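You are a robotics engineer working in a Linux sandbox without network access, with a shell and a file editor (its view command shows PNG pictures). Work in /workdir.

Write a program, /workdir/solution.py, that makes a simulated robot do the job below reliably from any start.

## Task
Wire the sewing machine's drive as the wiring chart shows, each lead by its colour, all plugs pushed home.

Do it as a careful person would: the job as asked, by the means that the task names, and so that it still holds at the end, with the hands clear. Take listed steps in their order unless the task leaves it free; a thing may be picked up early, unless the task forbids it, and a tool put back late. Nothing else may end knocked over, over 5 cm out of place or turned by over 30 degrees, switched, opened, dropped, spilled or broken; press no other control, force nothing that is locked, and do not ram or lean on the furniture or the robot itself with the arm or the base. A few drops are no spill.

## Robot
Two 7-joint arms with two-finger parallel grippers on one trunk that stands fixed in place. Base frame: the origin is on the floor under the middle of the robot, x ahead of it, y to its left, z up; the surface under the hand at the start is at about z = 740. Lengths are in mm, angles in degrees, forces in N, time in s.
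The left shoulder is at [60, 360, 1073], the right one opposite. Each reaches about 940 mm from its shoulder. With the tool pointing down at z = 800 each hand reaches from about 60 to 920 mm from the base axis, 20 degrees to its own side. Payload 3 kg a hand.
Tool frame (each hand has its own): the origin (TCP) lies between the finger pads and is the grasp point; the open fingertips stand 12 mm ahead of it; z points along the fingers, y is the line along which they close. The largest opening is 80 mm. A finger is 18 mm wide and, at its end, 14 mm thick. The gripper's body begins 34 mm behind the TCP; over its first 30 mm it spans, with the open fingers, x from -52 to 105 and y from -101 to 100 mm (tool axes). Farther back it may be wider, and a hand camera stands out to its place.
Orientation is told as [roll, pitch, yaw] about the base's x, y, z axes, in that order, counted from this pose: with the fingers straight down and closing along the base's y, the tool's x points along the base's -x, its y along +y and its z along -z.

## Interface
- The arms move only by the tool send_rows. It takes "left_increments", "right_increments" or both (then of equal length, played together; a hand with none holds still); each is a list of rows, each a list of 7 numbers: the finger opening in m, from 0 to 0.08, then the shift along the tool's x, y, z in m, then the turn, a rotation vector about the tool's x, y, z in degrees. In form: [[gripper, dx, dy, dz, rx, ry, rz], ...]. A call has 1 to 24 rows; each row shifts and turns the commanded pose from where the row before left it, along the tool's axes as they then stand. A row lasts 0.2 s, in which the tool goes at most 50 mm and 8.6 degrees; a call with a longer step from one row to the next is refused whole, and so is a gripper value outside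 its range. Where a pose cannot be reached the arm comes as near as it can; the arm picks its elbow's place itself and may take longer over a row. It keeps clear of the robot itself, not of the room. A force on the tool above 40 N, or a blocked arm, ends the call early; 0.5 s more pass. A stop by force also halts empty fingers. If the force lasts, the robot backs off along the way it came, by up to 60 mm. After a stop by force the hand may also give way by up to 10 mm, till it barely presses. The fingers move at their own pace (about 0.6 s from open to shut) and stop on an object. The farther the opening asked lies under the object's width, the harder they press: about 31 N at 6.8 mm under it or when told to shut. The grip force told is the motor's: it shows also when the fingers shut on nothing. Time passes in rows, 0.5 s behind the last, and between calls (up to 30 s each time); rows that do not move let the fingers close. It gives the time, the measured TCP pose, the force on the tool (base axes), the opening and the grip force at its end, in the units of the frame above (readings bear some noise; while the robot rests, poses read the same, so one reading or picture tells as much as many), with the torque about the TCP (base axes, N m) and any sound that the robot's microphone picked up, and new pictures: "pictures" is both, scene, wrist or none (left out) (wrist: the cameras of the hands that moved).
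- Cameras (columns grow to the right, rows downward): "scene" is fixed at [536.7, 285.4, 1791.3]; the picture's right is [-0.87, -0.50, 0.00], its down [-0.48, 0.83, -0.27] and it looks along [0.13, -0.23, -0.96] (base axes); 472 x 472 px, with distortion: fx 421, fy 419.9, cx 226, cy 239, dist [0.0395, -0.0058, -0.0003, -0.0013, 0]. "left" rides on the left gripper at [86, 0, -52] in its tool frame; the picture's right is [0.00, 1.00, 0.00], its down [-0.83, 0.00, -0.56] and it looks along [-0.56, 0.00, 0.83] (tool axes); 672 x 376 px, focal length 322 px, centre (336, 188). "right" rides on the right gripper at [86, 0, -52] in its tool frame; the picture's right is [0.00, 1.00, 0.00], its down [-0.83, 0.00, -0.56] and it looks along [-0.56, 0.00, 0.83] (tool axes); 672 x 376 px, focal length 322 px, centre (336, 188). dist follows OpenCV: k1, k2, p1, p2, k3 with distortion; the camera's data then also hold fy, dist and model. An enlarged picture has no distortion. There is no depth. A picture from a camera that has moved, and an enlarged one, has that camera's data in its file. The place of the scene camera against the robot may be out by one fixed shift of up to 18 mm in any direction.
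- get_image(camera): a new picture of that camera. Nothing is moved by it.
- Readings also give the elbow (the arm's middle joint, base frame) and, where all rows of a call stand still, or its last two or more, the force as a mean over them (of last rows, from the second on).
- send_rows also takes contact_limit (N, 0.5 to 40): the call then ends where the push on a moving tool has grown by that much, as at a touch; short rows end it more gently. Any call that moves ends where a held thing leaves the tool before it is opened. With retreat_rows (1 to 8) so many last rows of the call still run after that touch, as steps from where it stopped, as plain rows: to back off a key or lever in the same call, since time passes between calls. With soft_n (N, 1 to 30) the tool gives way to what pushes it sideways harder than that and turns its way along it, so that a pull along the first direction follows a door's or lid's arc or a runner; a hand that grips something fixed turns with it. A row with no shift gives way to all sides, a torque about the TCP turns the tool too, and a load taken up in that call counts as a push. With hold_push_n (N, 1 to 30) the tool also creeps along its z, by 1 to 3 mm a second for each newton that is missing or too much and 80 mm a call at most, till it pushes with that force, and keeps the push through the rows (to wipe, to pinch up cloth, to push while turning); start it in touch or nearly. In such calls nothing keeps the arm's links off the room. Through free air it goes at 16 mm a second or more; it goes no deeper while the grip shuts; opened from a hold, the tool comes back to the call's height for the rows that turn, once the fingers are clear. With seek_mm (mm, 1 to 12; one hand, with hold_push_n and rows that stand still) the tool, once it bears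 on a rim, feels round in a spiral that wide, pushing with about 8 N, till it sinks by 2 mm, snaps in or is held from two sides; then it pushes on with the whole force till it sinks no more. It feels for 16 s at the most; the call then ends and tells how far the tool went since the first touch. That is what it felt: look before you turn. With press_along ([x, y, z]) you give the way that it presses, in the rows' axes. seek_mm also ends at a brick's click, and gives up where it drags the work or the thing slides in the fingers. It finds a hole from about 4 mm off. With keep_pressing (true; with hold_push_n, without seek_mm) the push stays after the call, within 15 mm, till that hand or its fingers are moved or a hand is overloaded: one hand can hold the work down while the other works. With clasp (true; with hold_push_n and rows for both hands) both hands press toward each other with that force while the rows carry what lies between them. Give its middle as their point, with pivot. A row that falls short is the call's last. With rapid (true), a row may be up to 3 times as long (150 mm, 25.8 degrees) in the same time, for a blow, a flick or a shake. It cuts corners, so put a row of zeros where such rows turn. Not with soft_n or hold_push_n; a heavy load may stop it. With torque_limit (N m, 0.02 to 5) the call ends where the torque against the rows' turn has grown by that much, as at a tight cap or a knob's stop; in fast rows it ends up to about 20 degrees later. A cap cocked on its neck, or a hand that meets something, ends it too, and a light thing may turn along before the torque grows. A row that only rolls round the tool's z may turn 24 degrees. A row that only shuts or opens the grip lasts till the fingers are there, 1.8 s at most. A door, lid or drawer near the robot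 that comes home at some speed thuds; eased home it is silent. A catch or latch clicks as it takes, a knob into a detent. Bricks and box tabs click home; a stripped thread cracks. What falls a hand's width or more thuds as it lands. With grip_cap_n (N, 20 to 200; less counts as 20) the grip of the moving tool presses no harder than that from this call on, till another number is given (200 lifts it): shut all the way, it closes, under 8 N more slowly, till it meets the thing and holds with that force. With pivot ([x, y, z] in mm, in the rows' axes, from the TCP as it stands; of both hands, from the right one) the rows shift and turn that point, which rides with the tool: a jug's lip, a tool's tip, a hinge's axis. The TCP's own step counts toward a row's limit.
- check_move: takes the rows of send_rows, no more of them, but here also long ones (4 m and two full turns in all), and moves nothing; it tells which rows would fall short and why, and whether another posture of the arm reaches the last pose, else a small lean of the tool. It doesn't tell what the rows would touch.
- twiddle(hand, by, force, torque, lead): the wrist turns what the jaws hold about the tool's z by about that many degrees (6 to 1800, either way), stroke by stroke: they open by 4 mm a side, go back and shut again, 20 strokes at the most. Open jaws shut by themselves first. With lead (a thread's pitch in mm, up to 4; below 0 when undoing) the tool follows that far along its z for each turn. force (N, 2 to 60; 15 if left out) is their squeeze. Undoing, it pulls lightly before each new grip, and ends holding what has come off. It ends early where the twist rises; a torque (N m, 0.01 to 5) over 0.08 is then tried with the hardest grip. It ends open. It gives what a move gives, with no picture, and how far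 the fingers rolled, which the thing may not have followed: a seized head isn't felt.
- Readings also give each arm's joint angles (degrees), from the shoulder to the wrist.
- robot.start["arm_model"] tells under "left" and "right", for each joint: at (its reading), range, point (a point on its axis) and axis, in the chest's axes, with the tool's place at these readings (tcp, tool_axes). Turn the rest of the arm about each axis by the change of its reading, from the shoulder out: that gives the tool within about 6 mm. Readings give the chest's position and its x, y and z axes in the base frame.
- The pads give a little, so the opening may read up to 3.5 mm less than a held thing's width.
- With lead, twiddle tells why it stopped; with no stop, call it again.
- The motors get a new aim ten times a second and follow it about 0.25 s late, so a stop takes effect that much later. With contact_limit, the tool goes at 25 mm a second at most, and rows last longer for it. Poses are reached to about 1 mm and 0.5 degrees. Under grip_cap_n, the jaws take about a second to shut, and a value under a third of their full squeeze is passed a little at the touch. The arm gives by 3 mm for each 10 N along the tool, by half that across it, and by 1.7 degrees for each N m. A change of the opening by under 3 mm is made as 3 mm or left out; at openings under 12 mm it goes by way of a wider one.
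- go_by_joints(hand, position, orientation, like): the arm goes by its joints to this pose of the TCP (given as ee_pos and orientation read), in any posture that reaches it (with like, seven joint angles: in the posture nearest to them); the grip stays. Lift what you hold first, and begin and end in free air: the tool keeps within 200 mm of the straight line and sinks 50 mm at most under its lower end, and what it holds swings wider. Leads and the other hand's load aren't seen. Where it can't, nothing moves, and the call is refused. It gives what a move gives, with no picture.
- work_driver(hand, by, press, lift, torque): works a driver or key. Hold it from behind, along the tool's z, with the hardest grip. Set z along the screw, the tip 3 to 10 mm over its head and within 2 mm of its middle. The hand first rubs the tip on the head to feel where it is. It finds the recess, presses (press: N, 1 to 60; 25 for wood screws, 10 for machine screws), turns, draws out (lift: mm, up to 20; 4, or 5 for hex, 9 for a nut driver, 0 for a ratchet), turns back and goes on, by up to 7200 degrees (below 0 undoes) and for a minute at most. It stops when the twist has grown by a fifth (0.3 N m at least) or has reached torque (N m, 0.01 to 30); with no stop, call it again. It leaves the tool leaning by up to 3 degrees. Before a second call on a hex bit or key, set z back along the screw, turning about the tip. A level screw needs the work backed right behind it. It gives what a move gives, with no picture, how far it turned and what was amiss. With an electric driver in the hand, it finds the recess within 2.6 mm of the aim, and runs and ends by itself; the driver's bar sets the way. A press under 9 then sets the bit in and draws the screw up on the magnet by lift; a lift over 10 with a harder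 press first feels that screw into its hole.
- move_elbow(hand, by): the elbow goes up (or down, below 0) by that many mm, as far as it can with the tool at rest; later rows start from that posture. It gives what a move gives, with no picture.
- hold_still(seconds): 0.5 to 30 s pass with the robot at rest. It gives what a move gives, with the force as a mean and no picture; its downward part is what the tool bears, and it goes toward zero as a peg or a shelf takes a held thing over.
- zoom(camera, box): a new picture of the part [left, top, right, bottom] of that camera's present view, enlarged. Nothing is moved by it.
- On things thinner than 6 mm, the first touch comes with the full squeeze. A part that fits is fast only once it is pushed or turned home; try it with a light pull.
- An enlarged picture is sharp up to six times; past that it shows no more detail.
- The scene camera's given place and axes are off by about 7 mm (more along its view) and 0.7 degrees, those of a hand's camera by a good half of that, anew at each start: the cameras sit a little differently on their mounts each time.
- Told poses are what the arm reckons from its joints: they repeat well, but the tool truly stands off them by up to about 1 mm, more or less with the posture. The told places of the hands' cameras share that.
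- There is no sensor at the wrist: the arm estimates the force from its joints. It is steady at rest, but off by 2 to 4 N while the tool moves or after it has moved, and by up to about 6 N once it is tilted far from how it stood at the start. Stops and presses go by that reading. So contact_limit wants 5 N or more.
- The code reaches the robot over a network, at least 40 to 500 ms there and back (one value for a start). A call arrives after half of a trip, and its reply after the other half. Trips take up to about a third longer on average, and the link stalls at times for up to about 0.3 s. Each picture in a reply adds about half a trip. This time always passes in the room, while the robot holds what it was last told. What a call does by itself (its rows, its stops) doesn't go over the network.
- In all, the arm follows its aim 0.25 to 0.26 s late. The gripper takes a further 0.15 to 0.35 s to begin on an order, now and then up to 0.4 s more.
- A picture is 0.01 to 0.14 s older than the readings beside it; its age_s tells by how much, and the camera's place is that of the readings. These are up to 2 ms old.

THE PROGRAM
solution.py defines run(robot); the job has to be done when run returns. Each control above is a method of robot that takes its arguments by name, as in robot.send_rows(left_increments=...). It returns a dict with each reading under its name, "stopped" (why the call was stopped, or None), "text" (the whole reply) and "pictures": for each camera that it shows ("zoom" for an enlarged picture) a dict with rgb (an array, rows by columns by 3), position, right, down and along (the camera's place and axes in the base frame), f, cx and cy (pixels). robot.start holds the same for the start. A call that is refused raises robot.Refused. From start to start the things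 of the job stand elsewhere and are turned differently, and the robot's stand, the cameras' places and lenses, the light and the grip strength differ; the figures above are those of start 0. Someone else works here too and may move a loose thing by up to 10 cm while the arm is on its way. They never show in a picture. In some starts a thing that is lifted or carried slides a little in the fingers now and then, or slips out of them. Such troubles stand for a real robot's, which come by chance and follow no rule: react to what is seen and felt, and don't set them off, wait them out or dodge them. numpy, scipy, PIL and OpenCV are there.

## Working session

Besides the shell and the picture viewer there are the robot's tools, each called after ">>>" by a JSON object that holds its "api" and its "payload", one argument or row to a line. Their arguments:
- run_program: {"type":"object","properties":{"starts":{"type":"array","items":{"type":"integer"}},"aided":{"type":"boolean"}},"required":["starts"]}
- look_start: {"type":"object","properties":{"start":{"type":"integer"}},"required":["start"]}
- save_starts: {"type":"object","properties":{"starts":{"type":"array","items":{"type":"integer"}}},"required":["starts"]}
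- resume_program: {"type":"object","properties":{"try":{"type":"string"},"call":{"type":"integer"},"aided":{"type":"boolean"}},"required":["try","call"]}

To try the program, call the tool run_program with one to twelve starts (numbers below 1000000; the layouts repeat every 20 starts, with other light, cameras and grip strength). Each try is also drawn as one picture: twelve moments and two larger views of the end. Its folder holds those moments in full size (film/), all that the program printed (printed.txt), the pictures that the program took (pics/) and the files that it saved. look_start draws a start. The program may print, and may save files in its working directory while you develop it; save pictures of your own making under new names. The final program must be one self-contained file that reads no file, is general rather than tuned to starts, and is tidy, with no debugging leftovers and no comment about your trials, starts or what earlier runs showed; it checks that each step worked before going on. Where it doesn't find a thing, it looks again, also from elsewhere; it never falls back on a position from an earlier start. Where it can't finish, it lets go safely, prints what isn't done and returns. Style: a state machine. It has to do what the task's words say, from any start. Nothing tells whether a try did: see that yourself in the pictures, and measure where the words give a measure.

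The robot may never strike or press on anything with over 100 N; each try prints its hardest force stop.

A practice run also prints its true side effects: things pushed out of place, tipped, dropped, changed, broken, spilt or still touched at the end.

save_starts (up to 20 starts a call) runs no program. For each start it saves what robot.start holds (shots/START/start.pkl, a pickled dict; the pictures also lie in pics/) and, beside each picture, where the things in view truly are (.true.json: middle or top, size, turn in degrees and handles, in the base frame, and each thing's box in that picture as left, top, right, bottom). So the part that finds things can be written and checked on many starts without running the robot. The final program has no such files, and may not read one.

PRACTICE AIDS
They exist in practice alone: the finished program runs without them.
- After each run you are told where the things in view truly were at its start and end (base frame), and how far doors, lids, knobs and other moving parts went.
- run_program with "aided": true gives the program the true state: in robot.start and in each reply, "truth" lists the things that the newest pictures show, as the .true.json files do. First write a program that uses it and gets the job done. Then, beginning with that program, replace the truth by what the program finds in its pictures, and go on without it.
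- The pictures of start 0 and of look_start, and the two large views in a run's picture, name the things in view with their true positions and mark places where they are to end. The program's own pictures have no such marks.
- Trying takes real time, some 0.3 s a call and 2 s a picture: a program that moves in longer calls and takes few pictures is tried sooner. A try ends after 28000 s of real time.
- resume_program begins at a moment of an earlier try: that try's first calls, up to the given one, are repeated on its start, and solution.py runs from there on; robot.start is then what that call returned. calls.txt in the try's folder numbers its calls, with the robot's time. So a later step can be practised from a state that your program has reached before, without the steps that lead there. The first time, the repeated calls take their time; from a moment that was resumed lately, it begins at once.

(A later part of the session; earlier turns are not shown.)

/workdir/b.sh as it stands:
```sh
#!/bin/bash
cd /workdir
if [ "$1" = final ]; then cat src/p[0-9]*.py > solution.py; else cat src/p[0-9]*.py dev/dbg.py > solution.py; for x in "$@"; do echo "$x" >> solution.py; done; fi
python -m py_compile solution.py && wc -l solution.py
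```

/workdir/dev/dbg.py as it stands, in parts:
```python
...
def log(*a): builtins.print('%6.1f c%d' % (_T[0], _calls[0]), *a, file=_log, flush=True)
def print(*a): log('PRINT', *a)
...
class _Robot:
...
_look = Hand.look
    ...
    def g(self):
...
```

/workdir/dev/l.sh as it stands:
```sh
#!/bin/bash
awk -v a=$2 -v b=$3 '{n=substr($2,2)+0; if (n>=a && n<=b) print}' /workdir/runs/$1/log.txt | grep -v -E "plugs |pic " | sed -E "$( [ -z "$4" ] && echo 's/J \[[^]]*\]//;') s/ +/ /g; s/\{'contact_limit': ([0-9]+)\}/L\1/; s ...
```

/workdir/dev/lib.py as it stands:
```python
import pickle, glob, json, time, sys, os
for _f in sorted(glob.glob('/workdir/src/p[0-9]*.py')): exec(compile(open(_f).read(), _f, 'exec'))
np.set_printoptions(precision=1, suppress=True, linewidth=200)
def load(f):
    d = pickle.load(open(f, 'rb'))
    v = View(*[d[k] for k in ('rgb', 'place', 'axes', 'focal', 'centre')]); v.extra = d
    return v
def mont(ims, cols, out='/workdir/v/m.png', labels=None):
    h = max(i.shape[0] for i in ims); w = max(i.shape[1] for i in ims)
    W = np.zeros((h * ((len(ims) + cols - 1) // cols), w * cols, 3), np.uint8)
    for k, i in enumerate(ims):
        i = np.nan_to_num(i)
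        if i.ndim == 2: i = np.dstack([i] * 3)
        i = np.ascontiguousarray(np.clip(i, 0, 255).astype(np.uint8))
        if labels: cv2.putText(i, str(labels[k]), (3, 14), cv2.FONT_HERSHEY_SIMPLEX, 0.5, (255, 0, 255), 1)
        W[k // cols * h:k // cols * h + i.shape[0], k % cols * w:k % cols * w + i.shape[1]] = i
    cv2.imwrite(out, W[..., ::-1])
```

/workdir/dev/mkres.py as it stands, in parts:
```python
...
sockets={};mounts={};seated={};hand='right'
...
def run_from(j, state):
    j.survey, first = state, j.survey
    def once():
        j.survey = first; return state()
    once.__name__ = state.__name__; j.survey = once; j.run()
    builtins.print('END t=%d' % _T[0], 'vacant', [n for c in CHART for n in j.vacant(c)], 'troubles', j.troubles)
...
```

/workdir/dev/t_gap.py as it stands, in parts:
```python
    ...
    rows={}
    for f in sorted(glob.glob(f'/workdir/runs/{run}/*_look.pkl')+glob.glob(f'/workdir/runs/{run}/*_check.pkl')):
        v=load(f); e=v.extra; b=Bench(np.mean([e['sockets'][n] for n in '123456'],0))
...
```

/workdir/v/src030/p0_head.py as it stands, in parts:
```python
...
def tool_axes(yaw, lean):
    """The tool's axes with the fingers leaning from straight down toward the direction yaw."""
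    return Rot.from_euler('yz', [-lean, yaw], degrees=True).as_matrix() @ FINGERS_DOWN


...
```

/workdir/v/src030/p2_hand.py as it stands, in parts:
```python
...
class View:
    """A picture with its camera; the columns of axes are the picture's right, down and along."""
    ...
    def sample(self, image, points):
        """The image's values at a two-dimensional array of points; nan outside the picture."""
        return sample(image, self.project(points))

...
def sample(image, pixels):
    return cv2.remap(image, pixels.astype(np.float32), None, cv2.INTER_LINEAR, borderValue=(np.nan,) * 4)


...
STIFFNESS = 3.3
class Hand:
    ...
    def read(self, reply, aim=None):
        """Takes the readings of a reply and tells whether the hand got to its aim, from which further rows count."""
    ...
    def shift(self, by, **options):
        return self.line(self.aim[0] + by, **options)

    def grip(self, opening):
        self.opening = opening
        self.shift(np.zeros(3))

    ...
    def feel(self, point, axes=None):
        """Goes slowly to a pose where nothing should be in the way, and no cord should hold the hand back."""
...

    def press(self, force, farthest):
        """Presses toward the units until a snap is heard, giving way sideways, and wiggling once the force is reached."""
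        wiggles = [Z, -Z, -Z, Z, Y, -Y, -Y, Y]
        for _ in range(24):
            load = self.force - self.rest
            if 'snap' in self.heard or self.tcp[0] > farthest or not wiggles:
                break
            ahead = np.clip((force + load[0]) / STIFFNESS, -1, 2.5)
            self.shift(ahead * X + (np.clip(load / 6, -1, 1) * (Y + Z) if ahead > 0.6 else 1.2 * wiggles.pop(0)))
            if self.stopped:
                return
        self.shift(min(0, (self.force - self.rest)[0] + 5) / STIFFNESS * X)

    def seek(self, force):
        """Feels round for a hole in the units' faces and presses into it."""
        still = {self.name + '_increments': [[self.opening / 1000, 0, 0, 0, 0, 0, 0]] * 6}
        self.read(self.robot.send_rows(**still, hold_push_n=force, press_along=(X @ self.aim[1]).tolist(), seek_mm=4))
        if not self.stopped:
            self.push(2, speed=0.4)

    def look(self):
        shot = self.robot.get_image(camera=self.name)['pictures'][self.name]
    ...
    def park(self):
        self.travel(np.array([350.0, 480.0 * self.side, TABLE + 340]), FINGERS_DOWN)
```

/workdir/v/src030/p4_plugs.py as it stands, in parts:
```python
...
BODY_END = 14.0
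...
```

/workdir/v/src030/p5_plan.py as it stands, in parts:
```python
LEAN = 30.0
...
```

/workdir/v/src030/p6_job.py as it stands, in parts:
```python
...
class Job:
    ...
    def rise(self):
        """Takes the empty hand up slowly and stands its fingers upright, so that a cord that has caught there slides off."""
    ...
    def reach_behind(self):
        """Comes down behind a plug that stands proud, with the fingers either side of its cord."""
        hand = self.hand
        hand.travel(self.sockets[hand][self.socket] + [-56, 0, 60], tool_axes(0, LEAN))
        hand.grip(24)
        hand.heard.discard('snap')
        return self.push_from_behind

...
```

```bash
cd /workdir && dev/l.sh 030_start23 72 88; echo; dev/l.sh 030_start26 72 90; echo; dev/l.sh 030_start24 80 112
```

```text
c72 r [608.4 -198.2 783.7] [0.0 -30.2 0.0] F [2.7 -0.1 -1.2] w 11.8 34.4 
c73 r [610.5 -198.2 783.8] [0.0 -30.1 0.0] F [0.8 1.4 -2.4] w 11.8 33.9 
c73 NOTE face hold 9.8 enter
c73 STATE enter right
c74 r L8 [618.0 -198.8 783.3] [0.0 -30.1 0.0] F [1.4 -0.6 -0.9] T [-0.02 0.06 0.15] w 11.8 34.8 row 13 : touch
c74 NOTE enter n1 [ 4.8 -0.2 -0. ] 
c74 STATE push_home right
c75 r [618.0 -198.8 783.4] [-0.1 -30.0 0.1] F [-6.2 -1.4 1.5] w 11.8 34.4 
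c76 r [618.7 -198.8 783.2] [-0.2 -29.8 0.2] F [-8.9 -0.4 0.2] w 11.8 34.7 
c77 r [621.2 -199.0 783.4] [-0.1 -29.7 0.3] F [-10.1 -0.8 0.3] w 11.8 34.7 heard: snap
c78 r [621.3 -199.0 783.4] [-0.1 -29.9 0.2] F [-4.5 -0.6 -1.2] w 11.8 34.4 
c79 r [623.0 -199.5 784.3] [-0.1 -29.9 0.2] F [0.6 0.1 -0.8] w 18.6 0.1 
c79 NOTE push_home n5 [ 9.8 -0.9 1. ] snap
c79 STATE rise right
c81 r L10 [620.2 -199.6 820.8] [-0.1 -29.9 0.2] F [0.0 -1.1 -0.9] w 18.6 0.1 
c83 r L10 [520.1 -198.8 841.7] [-0.1 0.0 0.1] F [0.9 -0.6 -0.8] w 39.5 0.0 
c85 r L10 [520.5 -199.1 981.1] [-0.1 -0.1 0.1] F [-1.1 -0.8 -1.8] w 39.5 0.0 
c85 STATE look right
c86 go_b r [522.7 -50.3 1031.1] [-0.2 21.3 -0.1] F [-0.6 0.8 -1.5] w 39.5 0.2 
c87 STATE choose right
c87 grasp blue(547.2 -73.1 111 m0.92) BEHIND (544 -80 66) sk-45 ln30 op43 c5.7 None cpu 1.5
c87 STATE approach right
c88 go_b r [508.9 -65.2 988.6] [21.8 -4.4 35.9] F [-0.8 1.9 -3.1] w 39.5 0.0 

c72 r L5 [662.7 -297.4 791.1] [0.1 -30.3 0.0] F [0.6 0.7 1.0] T [-0.15 0.15 0.09] w 11.7 44.8 row 15 : touch
c73 r [657.8 -297.1 790.7] [0.1 -30.2 0.0] F [1.6 1.0 1.2] w 11.7 44.7 
c74 r [657.6 -297.9 782.6] [0.1 -30.2 0.0] F [0.9 1.9 1.4] w 11.7 44.6 
c75 r [659.8 -297.8 783.2] [0.1 -30.3 0.0] F [-0.1 1.4 1.0] w 11.7 44.9 
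c75 NOTE face hold 8.2 enter
c75 STATE enter right
c76 r L8 [666.9 -297.4 782.9] [0.1 -30.1 0.0] F [-0.7 0.4 -0.5] T [-0.22 0.0 -0.19] w 11.7 45.0 row 13 : touch
c76 NOTE enter n1 [ 4.2 -0. -0.1] 
c76 STATE push_home right
c77 r [666.9 -297.4 783.0] [0.1 -30.0 0.0] F [-6.8 0.2 1.5] w 11.7 45.1 
c78 r [667.9 -297.6 782.7] [0.0 -29.8 0.0] F [-11.5 -0.4 2.6] w 11.7 45.5 
c79 r [670.6 -297.4 782.7] [0.1 -29.9 0.1] F [-10.8 2.1 1.7] w 11.7 44.6 heard: snap
c80 r [670.6 -297.4 782.7] [0.1 -30.0 0.1] F [-5.7 2.1 -0.2] w 11.7 44.5 
c81 r [670.6 -297.4 782.6] [0.1 -30.1 0.0] F [-0.7 0.9 -0.9] w 18.7 0.0 
c81 NOTE push_home n5 [ 7.9 -0. -0.4] snap
c81 STATE rise right
c83 r L10 [669.1 -297.8 819.1] [0.1 -30.1 0.0] F [2.6 -0.1 -0.5] w 18.7 0.0 
c85 r L10 [568.4 -296.9 839.3] [0.0 0.2 0.0] F [2.0 -0.2 -0.4] w 39.7 0.1 
c87 r L10 [569.0 -297.1 980.4] [0.0 0.2 0.0] F [1.4 0.8 0.4] w 39.7 0.1 
c87 STATE look right
c88 go_b r [570.9 -149.5 1030.9] [-0.3 20.9 0.0] F [1.3 -1.8 -0.8] w 39.7 0.0 
c89 STATE choose right
c89 grasp blue(631.1 -91.5 86 m0.98) BODY (624 -96 34) sk-52 ln30 op54 c5.9 None cpu 1.8
c89 STATE approach right
c90 go_b r [575.5 -122.8 987.8] [7.1 -4.4 16.2] F [2.0 0.2 0.5] w 39.7 0.1 

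c80 r [612.5 -246.3 782.4] [0.0 -29.9 0.0] F [-7.3 0.3 0.7] w 11.5 26.1 
c81 r [613.4 -246.3 782.3] [-0.1 -29.6 0.1] F [-10.6 1.0 -0.2] w 11.5 26.3 
c82 r [614.2 -246.2 782.0] [-0.1 -29.5 0.1] F [-15.1 0.1 1.8] w 11.5 25.9 
c83 r [614.6 -246.4 781.5] [-0.2 -29.2 0.1] F [-20.0 0.5 2.6] w 11.5 26.4 
c84 r [616.1 -246.2 781.4] [-0.3 -29.0 0.1] F [-25.0 -0.6 3.0] w 11.5 26.2 
c85 r [616.3 -246.2 781.4] [-0.3 -28.9 0.2] F [-23.6 -0.3 0.5] w 11.5 25.6 
c86 r [618.1 -246.3 782.3] [-0.3 -29.0 0.1] F [-23.3 -0.7 0.5] w 11.5 26.4 
c87 r [620.3 -246.3 782.4] [-0.3 -29.0 0.2] F [-24.7 -1.3 2.2] w 11.5 25.6 
c88 r [621.1 -246.3 782.6] [-0.2 -28.9 0.2] F [-25.1 0.6 1.7] w 11.5 26.6 
c89 r [622.7 -246.2 783.3] [-0.3 -28.9 0.2] F [-25.2 -1.2 2.3] w 11.5 25.8 
c90 r [623.2 -246.3 783.4] [-0.2 -28.9 0.2] F [-25.0 0.9 2.3] w 11.5 25.5 
c91 r [624.9 -246.1 783.5] [-0.3 -28.9 0.2] F [-24.1 -1.1 2.9] w 11.5 25.8 
c92 r [629.0 -246.1 784.7] [-0.2 -29.1 0.2] F [-19.9 0.7 3.2] w 11.5 25.7 
c93 r [628.9 -246.1 784.7] [-0.1 -29.7 0.1] F [-6.8 1.6 0.1] w 11.5 25.9 
c94 r [628.9 -246.1 784.8] [-0.1 -29.7 0.1] F [-0.6 0.6 -0.1] w 19.4 0.1 
c94 NOTE push_home n15 [19.2 0.2 2.1] 
c94 STATE push_from_behind right
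c96 r L10 [590.4 -246.4 778.6] [0.0 -29.7 0.1] F [3.7 -0.7 0.5] w 19.4 0.1 
c97 r [590.4 -246.5 778.5] [-0.1 -29.7 0.1] F [3.7 -0.7 0.6] w 8.9 0.1 
c98 r [592.1 -246.1 778.6] [-0.1 -29.7 0.1] F [3.3 -0.7 0.0] w 8.9 0.0 
c99 r [593.9 -246.8 778.5] [-0.1 -29.7 0.1] F [2.8 0.3 0.4] w 8.9 0.0 
c100 r [596.4 -246.6 778.4] [-0.1 -29.7 0.1] F [1.4 0.4 0.6] w 8.9 0.0 
c101 r [598.0 -246.0 778.4] [-0.1 -29.6 0.1] F [-2.4 -0.3 0.7] w 8.9 0.0 
c102 r [598.2 -246.0 778.4] [-0.2 -29.3 0.2] F [-7.7 -0.8 0.5] w 8.9 0.1 
c103 r [598.4 -246.0 778.2] [-0.2 -29.1 0.2] F [-14.3 -0.8 2.4] w 8.9 0.0 
c104 r [598.5 -246.0 777.7] [-0.3 -28.9 0.3] F [-19.4 -0.5 1.6] w 8.9 0.0 
c105 r [598.6 -246.0 777.4] [-0.3 -28.7 0.3] F [-25.1 -0.5 2.9] w 8.9 0.0 
c106 r [598.7 -246.0 777.3] [-0.3 -28.5 0.3] F [-28.4 -0.5 1.9] w 8.9 0.0 
c107 r [603.2 -246.0 780.3] [-0.2 -29.0 0.2] F [-18.0 -0.3 3.3] w 8.9 0.2 heard: snap
c108 r [602.9 -246.0 780.6] [0.0 -29.6 0.2] F [-4.9 0.3 0.4] w 8.9 0.6 
c109 r [602.7 -246.0 780.7] [0.0 -29.6 0.1] F [0.8 0.4 1.1] w 19.7 0.0 
c109 NOTE behind [-39.7 0.3 7.4] snap
c109 STATE rise right
c111 r L10 [602.0 -245.4 817.7] [0.0 -29.6 0.2] F [0.3 0.0 -0.8] w 19.7 0.1 
```

```bash
cd /workdir && cat > dev/g.py <<'EOF'
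def tell(j, tag):
    rep = j.robot.get_image(camera='scene')
    t = rep.get('truth') or []
    log('  TRUTH', tag, [(x.get('name'), x.get('middle')) for x in t if 'plug' in x.get('name', '') and x['middle'][2] > 765])
def go(j):
    tell(j, 'released')
    rep = j.robot.get_image(camera='right'); log(str(rep.get('truth'))[:1500])
    j.socket = 'lifter'
    j.rise(); j.hand.park(); tell(j, 'risen')
    for k in range(3):
        j.robot.hold_still(seconds=30); tell(j, 'waited')
    look = j.look
    n = [0]
    def look2():
        r = look(); log('  TRUTH', 'look', j.hand.name, [(x.get('name'), x.get('middle')) for x in (j.robot.get_image(camera=j.hand.name).get('truth') or []) if 'plug' in x.get('name', '') and x['middle'][2] > 765]); return r
    look2.__name__ = 'look'; j.look = look2
    run_from(j, j.look)
EOF
python dev/mkres.py 030_start23 79 dev/g.py; python - <<'EOF'
import json,glob
f=sorted(glob.glob('/workdir/shots/0/pics/*true.json'))
print(f); d=json.load(open(f[0])); print(str(d)[:1500])
EOF
```

```text
1530 solution.py
['/workdir/shots/0/pics/000_left.true.json', '/workdir/shots/0/pics/000_right.true.json', '/workdir/shots/0/pics/000_scene.true.json']
{'time_s': 0.0, 'things': [{'name': 'red lead', 'centre': [710.0, 291.0, 743.0], 'corners': [[673.0, 181.0, 749.0], [706.0, 167.0, 749.0], [737.0, 397.0, 742.0], [712.0, 401.0, 742.0]], 'top_z': 749.0, 'box': [194, 188, 351, 224]}, {'name': 'red plug', 'centre': [697.0, 145.0, 749.0], 'size': [18.0, 18.0, 51.0], 'yaw': -23.0, 'tilt': 90, 'foot_top_z': [740.0, 758.0], 'box': [159, 194, 196, 211]}, {'name': 'red plug', 'centre': [664.0, 159.0, 749.0], 'size': [18.0, 18.0, 51.0], 'yaw': -23.0, 'tilt': 90, 'foot_top_z': [739.0, 759.0], 'box': [161, 175, 200, 193]}, {'name': 'yellow lead', 'centre': [574.0, 377.0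, 744.0], 'corners': [[548.0, 483.0, 743.0], [571.0, 258.0, 747.0], [606.0, 258.0, 747.0], [575.0, 482.0, 742.0]], 'top_z': 747.0, 'box': [240, 98, 421, 148]}, {'name': 'yellow plug', 'centre': [609.0, 234.0, 747.0], 'size': [17.0, 14.0, 51.0], 'yaw': 8.0, 'tilt': 90, 'foot_top_z': [740.0, 754.0], 'box': [206, 140, 245, 157]}, {'name': 'yellow plug', 'centre': [573.0, 235.0, 747.0], 'size': [17.0, 14.0, 51.0], 'yaw': 5.0, 'tilt': 90, 'foot_top_z': [740.0, 754.0], 'box': [200, 115, 241, 132]}, {'name': 'green lead', 'centre': [541.0, 336.0, 743.0], 'corners': [[501.0, 222.0, 747.0], [536.0, 215.0, 747.0], [575.0, 439.0, 742.0], [549.0, 440.0, 742.0]], 'top_z': 747.0, 'box': [199, 63, 387, 128]}, {'name': 'green plug', 'centre': [532.0, 192.0, 747.0], 'size': [17.0, 14.0, 51.0], 'yaw': -9.0, 'tilt': 90, 'foot_top_z': [740.0, 754.0], 'box': [156, 82, 201, 102]}, {'name': 'gre
```

```bash
cd /workdir && sed -i "s/x.get('middle')/x.get('centre')/g; s/x\['middle'\]/x['centre']/g" dev/g.py && python - <<'EOF'
s=open('/workdir/dev/g.py').read()
s=s.replace("def tell(j, tag):","def things(rep):\n    t = rep.get('truth') or []\n    return t['things'] if isinstance(t, dict) else t\ndef tell(j, tag):").replace("t = rep.get('truth') or []\n    log","t = things(rep)\n    log").replace("(j.robot.get_image(camera=j.hand.name).get('truth') or [])","things(j.robot.get_image(camera=j.hand.name))")
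open('/workdir/dev/g.py','w').write(s); print(s)
EOF
python dev/mkres.py 030_start23 79 dev/g.py
```

```text
def things(rep):
    t = rep.get('truth') or []
    return t['things'] if isinstance(t, dict) else t
def tell(j, tag):
    rep = j.robot.get_image(camera='scene')
    t = things(rep)
    log('  TRUTH', tag, [(x.get('name'), x.get('centre')) for x in t if 'plug' in x.get('name', '') and x['centre'][2] > 765])
def go(j):
    tell(j, 'released')
    rep = j.robot.get_image(camera='right'); log(str(rep.get('truth'))[:1500])
    j.socket = 'lifter'
    j.rise(); j.hand.park(); tell(j, 'risen')
    for k in range(3):
        j.robot.hold_still(seconds=30); tell(j, 'waited')
    look = j.look
    n = [0]
    def look2():
        r = look(); log('  TRUTH', 'look', j.hand.name, [(x.get('name'), x.get('centre')) for x in things(j.robot.get_image(camera=j.hand.name)) if 'plug' in x.get('name', '') and x['centre'][2] > 765]); return r
    look2.__name__ = 'look'; j.look = look2
    run_from(j, j.look)

1530 solution.py
```

>>> {"api": "resume_program", "payload": {
  "try": "030_start23",
  "call": 79,
  "aided": true
}}

```text
start 23: the program ran to its end; ended at 1287 s after 584 calls; force stops 0; side effects: none; picture: runs/031_start23/film.png
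truly, at the start (base frame, mm): red lead middle [573.0, 408.0, 743.0]; red plug middle [606.0, 267.0, 749.0], turned 6.0 degrees; red plug middle [570.0, 263.0, 749.0], turned 6.0 degrees; yellow lead middle [505.0, 235.0, 743.0]; yellow plug middle [565.0, 104.0, 747.0], turned 17.0 degrees; yellow plug middle [531.0, 93.0, 747.0], turned 17.0 degrees; green lead middle [416.0, 422.0, 743.0]; green plug middle [437.0, 280.0, 747.0], turned 1.0 degrees; green plug middle [401.0, 279.0, 747.0], turned 1.0 degrees; blue lead middle [585.0, -205.0, 743.0]; blue plug middle [578.0, -59.0, 747.0], turned 19.0 degrees; blue plug middle [544.0, -71.0, 747.0], turned 19.0 degrees; black lead middle [451.0, -147.0, 744.0]; black plug middle [498.0, -8.0, 746.0], turned -14.0 degrees; black plug middle [465.0, -10.0, 746.0], turned -12.0 degrees; white lead middle [423.0, -38.0, 743.0]
truly, at the end (base frame, mm): red lead middle [498.0, 261.0, 753.0]; red plug middle [631.0, 355.0, 774.0], turned 90.0 degrees; red plug middle [632.0, 158.0, 773.0], turned 90.0 degrees; yellow lead middle [492.0, 246.0, 754.0]; yellow plug middle [632.0, 295.0, 774.0], turned 89.0 degrees; yellow plug middle [632.0, 198.0, 774.0], turned 89.0 degrees; green lead middle [526.0, 293.0, 756.0]; green plug middle [632.0, 465.0, 774.0], turned 91.0 degrees; green plug middle [632.0, 120.0, 774.0], turned 89.0 degrees; blue lead middle [502.0, -51.0, 756.0]; blue plug middle [632.0, -97.0, 774.0], turned -90.0 degrees; blue plug middle [632.0, 41.0, 774.0], turned -88.0 degrees; black lead middle [516.0, -68.0, 754.0]; black plug middle [629.0, -198.0, 774.0], turned -90.0 degrees; black plug middle [631.0, 80.0, 774.0], turned -89.0 degrees; white lead middle [511.0, -129.0, 755.0]
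END t=1286 vacant [] troubles 0
```

```bash
cd /workdir && grep TRUTH runs/031_start23/log.txt | sed -E "s/ plug'//g; s/\.0//g; s/[(')]//g" | cut -c1-330; sed -n 2p runs/031_start23/log.txt | cut -c1-1500
```

```text
   0 c1   TRUTH released [black, [629, -198, 774]]
 168.7 c10   TRUTH risen [black, [629, -198, 774]]
 199.8 c12   TRUTH waited [black, [629, -198, 774]]
 231.1 c14   TRUTH waited [black, [629, -198, 774]]
 262.4 c16   TRUTH waited [black, [629, -198, 774]]
 266.8 c20   TRUTH look right [black, [629, -198, 774]]
 312.7 c44   TRUTH look right [black, [629, -198, 774]]
 356.2 c69   TRUTH look right [black, [629, -198, 774]]
 428.5 c112   TRUTH look right [blue, [632, -97, 774], black, [629, -198, 774]]
 455.9 c127   TRUTH look left [blue, [632, -97, 774], black, [629, -198, 774]]
 528.8 c167   TRUTH look left [green, [632, 465, 774], blue, [632, -97, 774], black, [629, -198, 774]]
 579.3 c194   TRUTH look left [green, [632, 465, 774], blue, [632, -97, 774], black, [629, -198, 774]]
 663.3 c238   TRUTH look left [red, [631, 355, 774], green, [632, 465, 774], blue, [632, -97, 774], black, [629, -198, 774]]
 705.1 c262   TRUTH look left [red, [631, 355, 774], green, [632, 465, 774], blue, [632, -97, 774], black, [629, -198, 774]]
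 778.3 c301   TRUTH look left [red, [631, 355, 774], yellow, [632, 295, 774], green, [632, 465, 774], blue, [632, -97, 774], black, [629, -198, 774]]
 788.8 c306   TRUTH look right [red, [631, 355, 774], yellow, [632, 295, 774], green, [632, 465, 774], blue, [632, -97, 774], black, [629, -198, 774]]
 860.8 c347   TRUTH look right [red, [631, 355, 774], yellow, [632, 295, 774], green, [632, 465, 774], blue, [632, -97, 774], blue, [632, 41, 773], black, [629, -198, 774]]
 870.6 c352   TRUTH look left [red, [631, 355, 774], yellow, [632, 295, 774], green, [632, 465, 774], blue, [632, -97, 774], blue, [632, 41, 773], black, [629, -198, 774]]
 952.1 c395   TRUTH look left [red, [631, 355, 774], yellow, [632, 295, 774], green, [632, 465, 774], green, [632, 119, 773], blue, [632, -97, 774], blue, [632, 41, 773], black, [629, -198, 774]]
 962.5 c400   TRUTH look right [red, [631, 355, 774], yellow, [632, 295, 774], green, [632, 465, 774], green, [632, 119, 773], blue, [632, -97, 774], blue, [632, 41, 773], black, [629, -198, 774]]
1032 c439   TRUTH look right [red, [631, 355, 774], yellow, [632, 295, 774], green, [632, 465, 774], green, [632, 119, 773], blue, [632, -97, 774], blue, [632, 41, 774], black, [629, -198, 774], black, [631, 80, 774]]
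1040.6 c444   TRUTH look left [red, [631, 355, 774], yellow, [632, 295, 774], green, [632, 465, 774], green, [632, 119, 773], blue, [632, -97, 774], blue, [632, 41, 774], black, [629, -198, 774], black, [631, 80, 774]]
1110.9 c485   TRUTH look left [red, [631, 355, 774], yellow, [632, 295, 774], yellow, [632, 197, 774], green, [632, 465, 774], green, [632, 119, 773], blue, [632, -97, 774], blue, [632, 41, 774], black, [629, -198, 774], black, [631, 80, 774]]
1120.4 c490   TRUTH look right [red, [631, 355, 774], yellow, [632, 295, 774], yellow, [632, 197, 774], green, [632, 465, 774], green, [632, 119, 773], blue, [632, -97, 774], blue, [632, 41, 774], black, [629, -198, 774], black, [631, 80, 774]]
1187.2 c527   TRUTH look right [red, [631, 355, 774], yellow, [632, 295, 774], yellow, [632, 197, 774], green, [632, 465, 774], green, [632, 119, 773], blue, [632, -97, 774], blue, [632, 41, 774], black, [629, -198, 774], black, [631, 80, 774]]
1195.1 c532   TRUTH look left [red, [631, 355, 774], yellow, [632, 295, 774], yellow, [632, 197, 774], green, [632, 465, 774], green, [632, 119, 773], blue, [632, -97, 774], blue, [632, 41, 774], black, [629, -198, 774], black, [631, 80, 774]]
1269.1 c573   TRUTH look left [red, [631, 355, 774], red, [632, 158, 773], yellow, [632, 295, 774], yellow, [632, 198, 774], green, [632, 465, 774], green, [632, 120, 774], blue, [632, -97, 774], blue, [632, 41, 774], black, [629, -198, 774], black, [631, 80, 774]]
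1271.3 c576   TRUTH look left [red, [631, 355, 774], red, [632, 158, 773], yellow, [632, 295, 774], yellow, [632, 198, 774], green, [632, 465, 774], green, [632, 120, 774], blue, [632, -97, 774], blue, [632, 41, 774], black, [629, -198, 774], black, [631, 80, 774]]
1279.9 c581   TRUTH look right [red, [631, 355, 774], red, [632, 158, 773], yellow, [632, 295, 774], yellow, [632, 198, 774], green, [632, 465, 774], green, [632, 120, 774], blue, [632, -97, 774], blue, [632, 41, 774], black, [629, -198, 774], black, [631, 80, 774]]
   0.0 c2 [{'name': 'red lead', 'centre': [573.0, 408.0, 743.0], 'corners': [[546.0, 512.0, 742.0], [568.0, 287.0, 749.0], [603.0, 290.0, 749.0], [574.0, 517.0, 742.0]], 'top_z': 749.0}, {'name': 'red plug', 'centre': [606.0, 267.0, 749.0], 'size': [18.0, 18.0, 51.0], 'yaw': 6.0, 'tilt': 90, 'foot_top_z': [740.0, 758.0]}, {'name': 'red plug', 'centre': [570.0, 263.0, 749.0], 'size': [18.0, 18.0, 51.0], 'yaw': 6.0, 'tilt': 90, 'foot_top_z': [740.0, 758.0]}, {'name': 'yellow lead', 'centre': [505.0, 235.0, 743.0], 'corners': [[458.0, 332.0, 742.0], [524.0, 115.0, 747.0], [558.0, 126.0, 747.0], [487.0, 338.0, 742.0]], 'top_z': 747.0}, {'name': 'yellow plug', 'centre': [565.0, 104.0, 747.0], 'size': [17.0, 14.0, 51.0], 'yaw': 17.0, 'tilt': 90, 'foot_top_z': [740.0, 754.0]}, {'name': 'yellow plug', 'centre': [531.0, 93.0, 747.0], 'size': [17.0, 14.0, 51.0], 'yaw': 17.0, 'tilt': 90, 'foot_top_z': [740.0, 754.0]}, {'name': 'green lead', 'centre': [416.0, 422.0, 743.0], 'corners': [[399.0, 526.0, 742.0], [400.0, 303.0, 747.0], [436.0, 303.0, 747.0], [424.0, 531.0, 742.0]], 'top_z': 747.0}, {'name': 'green plug', 'centre': [437.0, 280.0, 747.0], 'size': [17.0, 14.0, 51.0], 'yaw': 1.0, 'tilt': 90, 'foot_top_z': [740.0, 754.0]}, {'name': 'green plug', 'centre':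 [401.0, 279.0, 747.0], 'size': [17.0, 14.0, 51.0], 'yaw': 1.0, 'tilt': 90, 'foot_top_z': [740.0, 754.0]}, {'name': 'blue lead', 'centre': [585.0, -205.0, 743.0], 'corners': [[552.0, -93.0, 747.0], [583.0, -314.0, 742.0], [611.0, 
```

```bash
cd /workdir && cat > dev/g.py <<'EOF'
def tell(j, tag):
    rep = j.robot.get_image(camera='scene')
    log('  TRUTH', tag, [(x.get('name'), x.get('centre')) for x in rep.get('truth') if 'plug' in x.get('name', '') and x['centre'][2] > 765])
def go(j):
    h = j.hand
    tell(j, 'snapped')
    h.aim = (h.tcp + [2.5, 0, 0], h.axes)
    for k in range(5):
        h.shift(1.2 * X); tell(j, 'pressed')
    h.shift(-6 * X); h.grip(19); tell(j, 'released')
    j.socket = 'lifter'
    j.rise(); tell(j, 'risen')
    j.reach_behind(); 
    hand, axes = j.hand, tool_axes(0, LEAN)
    home = j.sockets[hand][j.socket] + [-2 * BODY_END - 13.8, 0, 5]
    hand.feel(home - 11 * X, axes); hand.grip(8.5); hand.shift(5 * X)
    for k in range(7):
        h.shift(2 * X); tell(j, 'behind')
    h.shift(-10 * X); tell(j, 'off')
EOF
python dev/mkres.py 030_start23 77 dev/g.py
```

```text
1530 solution.py
```

>>> {"api": "resume_program", "payload": {
  "try": "030_start23",
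  "call": 77,
  "aided": true
}}

```text
start 23: the program ran to its end; ended at 174 s after 21 calls; force stops 0; side effects: none; picture: runs/032_start23/film.png
truly, at the start (base frame, mm): red lead middle [573.0, 408.0, 743.0]; red plug middle [606.0, 267.0, 749.0], turned 6.0 degrees; red plug middle [570.0, 263.0, 749.0], turned 6.0 degrees; yellow lead middle [505.0, 235.0, 743.0]; yellow plug middle [565.0, 104.0, 747.0], turned 17.0 degrees; yellow plug middle [531.0, 93.0, 747.0], turned 17.0 degrees; green lead middle [416.0, 422.0, 743.0]; green plug middle [437.0, 280.0, 747.0], turned 1.0 degrees; green plug middle [401.0, 279.0, 747.0], turned 1.0 degrees; blue lead middle [585.0, -205.0, 743.0]; blue plug middle [578.0, -59.0, 747.0], turned 19.0 degrees; blue plug middle [544.0, -71.0, 747.0], turned 19.0 degrees; black lead middle [451.0, -147.0, 744.0]; black plug middle [498.0, -8.0, 746.0], turned -14.0 degrees; black plug middle [465.0, -10.0, 746.0], turned -12.0 degrees; white lead middle [423.0, -38.0, 743.0]
truly, at the end (base frame, mm): red lead middle [573.0, 408.0, 743.0]; red plug middle [606.0, 267.0, 749.0], turned 6.0 degrees; red plug middle [570.0, 263.0, 749.0], turned 6.0 degrees; yellow lead middle [505.0, 235.0, 743.0]; yellow plug middle [565.0, 104.0, 747.0], turned 17.0 degrees; yellow plug middle [531.0, 93.0, 747.0], turned 17.0 degrees; green lead middle [416.0, 422.0, 743.0]; green plug middle [437.0, 280.0, 747.0], turned 1.0 degrees; green plug middle [401.0, 279.0, 747.0], turned 1.0 degrees; blue lead middle [585.0, -205.0, 743.0]; blue plug middle [578.0, -59.0, 747.0], turned 19.0 degrees; blue plug middle [544.0, -71.0, 747.0], turned 19.0 degrees; black lead middle [455.0, -203.0, 748.0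]; black plug middle [631.0, -198.0, 774.0], turned -90.0 degrees; black plug middle [460.0, -40.0, 747.0], turned -18.0 degrees; white lead middle [456.0, -162.0, 750.0]
 in go
    j.reach_behind();
    ~~~~~~~~~~~~~~^^
  File "solution.py", line 1507, in g
    r = f(self)
  File "solution.py", line 1416, in reach_behind
    hand.travel(self.sockets[hand][self.socket] + [-56, 0, 60], tool_axes(0, LEAN))
                ~~~~~~~~~~~~~~~~~~^^^^^^^^^^^^^
KeyError: None
```

```bash
cd /workdir && dev/l.sh 032_start23 0 100 | sed -E "s/ plug'//g; s/\.0//g" | cut -c1-150
```

```text
c1 TRUTH snapped [('black [629 -198 774])]
c2 r [622.5 -199 783.3] [-0.1 -29.7 0.3] F [-9.3 -0.4 0.9] w 11.8 33.3 
c3 TRUTH pressed [('black [630 -198 774])]
c4 r [622.7 -199 783.3] [-0.1 -29.7 0.2] F [-11.5 -0.5 0.6] w 11.8 34.2 
c5 TRUTH pressed [('black [631 -198 774])]
c6 r [622.7 -198.9 783.3] [-0.2 -29.7 0.2] F [-14.6 0.1 1.1] w 11.8 34.8 
c7 TRUTH pressed [('black [631 -198 774])]
c8 r [622.7 -198.9 783.3] [-0.2 -29.6 0.2] F [-18.3 -1.3 2.4] w 11.8 34.2 
c9 TRUTH pressed [('black [631 -198 774])]
c10 r [622.8 -198.9 783.3] [-0.2 -29.5 0.3] F [-20.5 -0.8 2.7] w 11.8 33.6 
c11 TRUTH pressed [('black [631 -198 774])]
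c12 r [622.7 -198.9 783.1] [-0.1 -29.8 0.2] F [-3.1 -0.2 -1.3] w 11.8 34.1 
c13 r [625 -199.6 784.5] [-0.1 -29.8 0.2] F [0.1 0.3 -1.5] w 18.6 0.1 
c14 TRUTH released [('black [631 -198 774])]
c14 STATE rise right
c16 r L10 [622.1 -199.3 820.6] [-0.1 -29.8 0.1] F [-0.5 -0.7 -1.3] w 18.6 0.1 
c18 r L10 [521.6 -199.2 841.9] [0 -0.3 0] F [-0.4 1.5 -2.2] w 39.5 0.1 
c20 r L10 [520.8 -200.1 980.6] [0 -0.3 0] F [1.3 -0.1 -3] w 39.5 0 
c21 TRUTH risen [('black [631 -198 774])]
c21 STATE reach_behind right
c21 Traceback (most recent call last):
 File "solution.py" line 1562 in run
 try: go(j)
 ~~^^^
 File "solution.py" line 1544 in go
 j.reach_behind();
 ~~~~~~~~~~~~~~^^
 File "solution.py" line 1507 in g
 r = f(self)
 File "solution.py" line 1416 in reach_behind
 hand.travel(self.sockets[hand][self.socket] + [-56 0 60] tool_axes(0 LEAN))
 ~~~~~~~~~~~~~~~~~~^^^^^^^^^^^^^
KeyError: None
```

```bash
cd /workdir && cat dev/ed.py && python - <<'EOF'
exec(open('/workdir/dev/ed.py').read())
s=open(H).read()
a=s.index("    def press(self, force, farthest):"); b=s.index("    def seek(self, force):")
s=s[:a]+'''    def press(self, force, farthest):
        """Presses toward the units, giving way sideways, and wiggling once the force is reached.

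        A plug snaps a little short of its seat, so after a snap the push goes on till it is harder than any before it.
        """
        wiggles, hardest = [Z, -Z, -Z, Z, Y, -Y, -Y, Y], 12
        for _ in range(26):
            load, snapped = self.force - self.rest, 'snap' in self.heard
            if snapped:
                force, farthest = min(force, hardest + 8), min(farthest, self.tcp[0] + 4)
            else:
                hardest = max(hardest, -load[0])
            ahead = np.clip((force + load[0]) / STIFFNESS, -1, 2.5)
            if self.tcp[0] > farthest or not wiggles or (snapped and ahead <= 0.6):
                break
            self.shift(ahead * X + (np.clip(load / 6, -1, 1) * (Y + Z) if ahead > 0.6 else 1.2 * wiggles.pop(0)))
            if self.stopped:
                return
        self.shift(min(0, (self.force - self.rest)[0] + 5) / STIFFNESS * X)

'''+s[b:]
open(H,'w').write(s)
EOF
cat dev/show.py | head -30; cat dev/at.py
```

```text
H,P,J,D,S4,S3,S0=['/workdir/'+p for p in ('src/p2_hand.py','src/p5_plan.py','src/p6_job.py','dev/dbg.py','src/p4_plugs.py','src/p3_sockets.py','src/p0_head.py')]
def sub(path, a, b):
    s=open(path).read(); assert s.count(a)==1,(path,a,s.count(a)); open(path,'w').write(s.replace(a,b))
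def between(path, a, b, new):
    s=open(path).read(); assert s.count(a)==1,(path,a,s.count(a)); i=s.index(a); j=s.index(b,i) if b else len(s); open(path,'w').write(s[:i]+new+s[j:])
exec(open('/workdir/dev/lib.py').read())
run, pat = sys.argv[1], sys.argv[2]
fs = sorted(f for p in pat.split(',') for f in glob.glob(f'/workdir/runs/{run}/{p}.pkl'))
a = sys.argv[3:] + [None] * 4
if a[0]: fs = eval('fs[%s]' % a[0])
cols = int(a[1] or 3); z = float(a[2] or 0.75); crop = eval(a[3]) if a[3] else (0, 0, 10000, 10000)
mont([cv2.resize(load(f).rgb[crop[1]:crop[3], crop[0]:crop[2]], None, fx=z, fy=z, interpolation=cv2.INTER_AREA if z < 1 else cv2.INTER_CUBIC) for f in fs], cols, labels=[f.split('/')[-2][-2:] + ' ' + os.path.basename(f)[:-4] for f in fs])
# usage: at.py RUN:CALL[:n] ... : the last n (2) pictures before each call
exec(open('/workdir/dev/lib.py').read())
ims=[];labels=[];cols=int(os.environ.get('C',3));z=float(os.environ.get('Z',0.85))
for a in sys.argv[1:]:
    p=a.split(':'); run=glob.glob('/workdir/runs/'+p[0].replace('_','_start') if 'start' not in p[0] else '/workdir/runs/'+p[0])[0]; n=int(p[2]) if len(p)>2 else 2
    pics=[(l.split()[3],l.split()[1]) for l in open(run+'/log.txt') if ' pic ' in l and int(l.split()[1][1:])<=int(p[1])][-n:]
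    for f,c in pics:
        ims.append(cv2.resize(load(f'{run}/{f}.pkl').rgb[::-1,::-1],None,fx=z,fy=z,interpolation=cv2.INTER_AREA)); labels.append(f'{p[0]} {c} {f[4:]}')
mont(ims,cols,labels=labels)
```

```bash
cd /workdir && ./b.sh && cat > dev/ends.py <<'EOF'
# usage: ends.py RUN : the row of sockets in the last overview of each hand, rectified at the sockets' height
exec(open('/workdir/dev/lib.py').read())
import pickle
rows=[]
for run in sorted(glob.glob('/workdir/runs/%s_start*'%sys.argv[1])):
    halves={}
    for f in sorted(glob.glob(run+'/*_check.pkl')+glob.glob(run+'/*_look.pkl')):
        d=pickle.load(open(f,'rb'))
        if d['place'][2]>1090: halves[d['hand']]=d
    parts=[]
    for hand,side in (('left',1),('right',-1)):
        d=halves[hand]; v=View(d['rgb'],d['place'],d['axes'],d['focal'],d['centre']); s=d['sockets']
        m=np.mean([s[n] for n in '123456'],0)
        ys=m[1]+(np.arange(400,0,-0.55) if side==1 else np.arange(0,-410,-0.55)); xs=m[0]+np.arange(8,-48,-0.55)
        xx,yy=np.meshgrid(xs,ys,indexing='ij')
        parts.append(np.nan_to_num(v.sample(v.rgb.astype(np.float32),np.dstack([xx,yy,np.full_like(xx,780)]))).astype(np.uint8))
    im=np.ascontiguousarray(np.hstack(parts)); cv2.putText(im,run.split('start')[1],(2,98),0,0.6,(255,0,255),2); rows.append(im)
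cv2.imwrite('/workdir/v/m.png',np.vstack(rows)[...,::-1])
EOF
python dev/ends.py 030
```

```text
1537 solution.py
```

View /workdir/v/m.png

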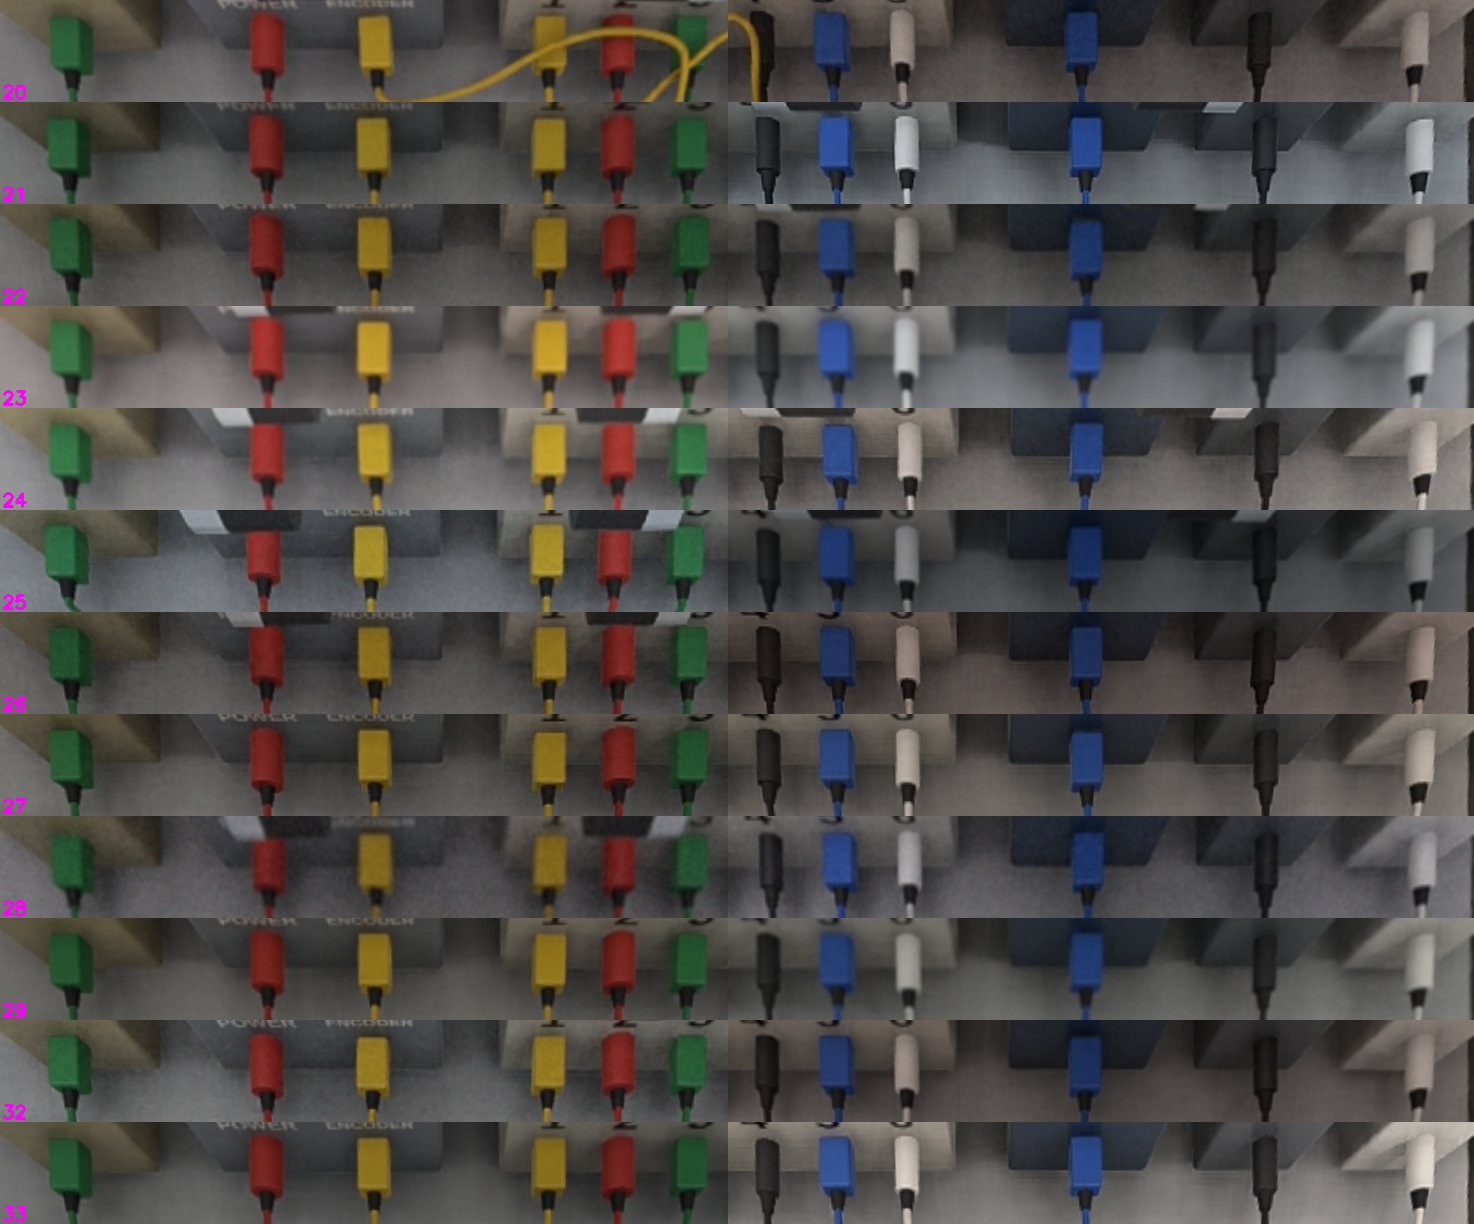

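```bash
cd /workdir && ls shots v | head -120; ls dev
```

```text
shots:
0
1
10
11
12
13
14
15
16
17
18
19
2
3
4
5
6
7
8
9

v:
m.png
m2.png
scenes0.png
scenes1.png
seat.pkl
src013
src016
src018
src025
src028
src030
arm.py
at.py
base.py
cal.pkl
dbg.py
e1.py
e2.py
e3.py
e4.py
e5.py
e6.py
e7.py
ed.py
ends.py
g.py
geo.py
kin.py
l.sh
lib.py
mkres.py
mont.py
r1.py
r2.py
replay.py
s
s.py
s.sh
show.py
t1.py
t_arm.py
t_ba.py
t_chart.py
t_gap.py
t_hov.py
t_lay.py
t_maps.py
t_occ.py
t_pad.py
t_pad2.py
t_pad3.py
t_plan.py
t_plug.py
t_poke.py
t_post.py
t_route.py
t_seat.py
t_sock.py
t_surv.py
x.py
x1.py
x2.py
```

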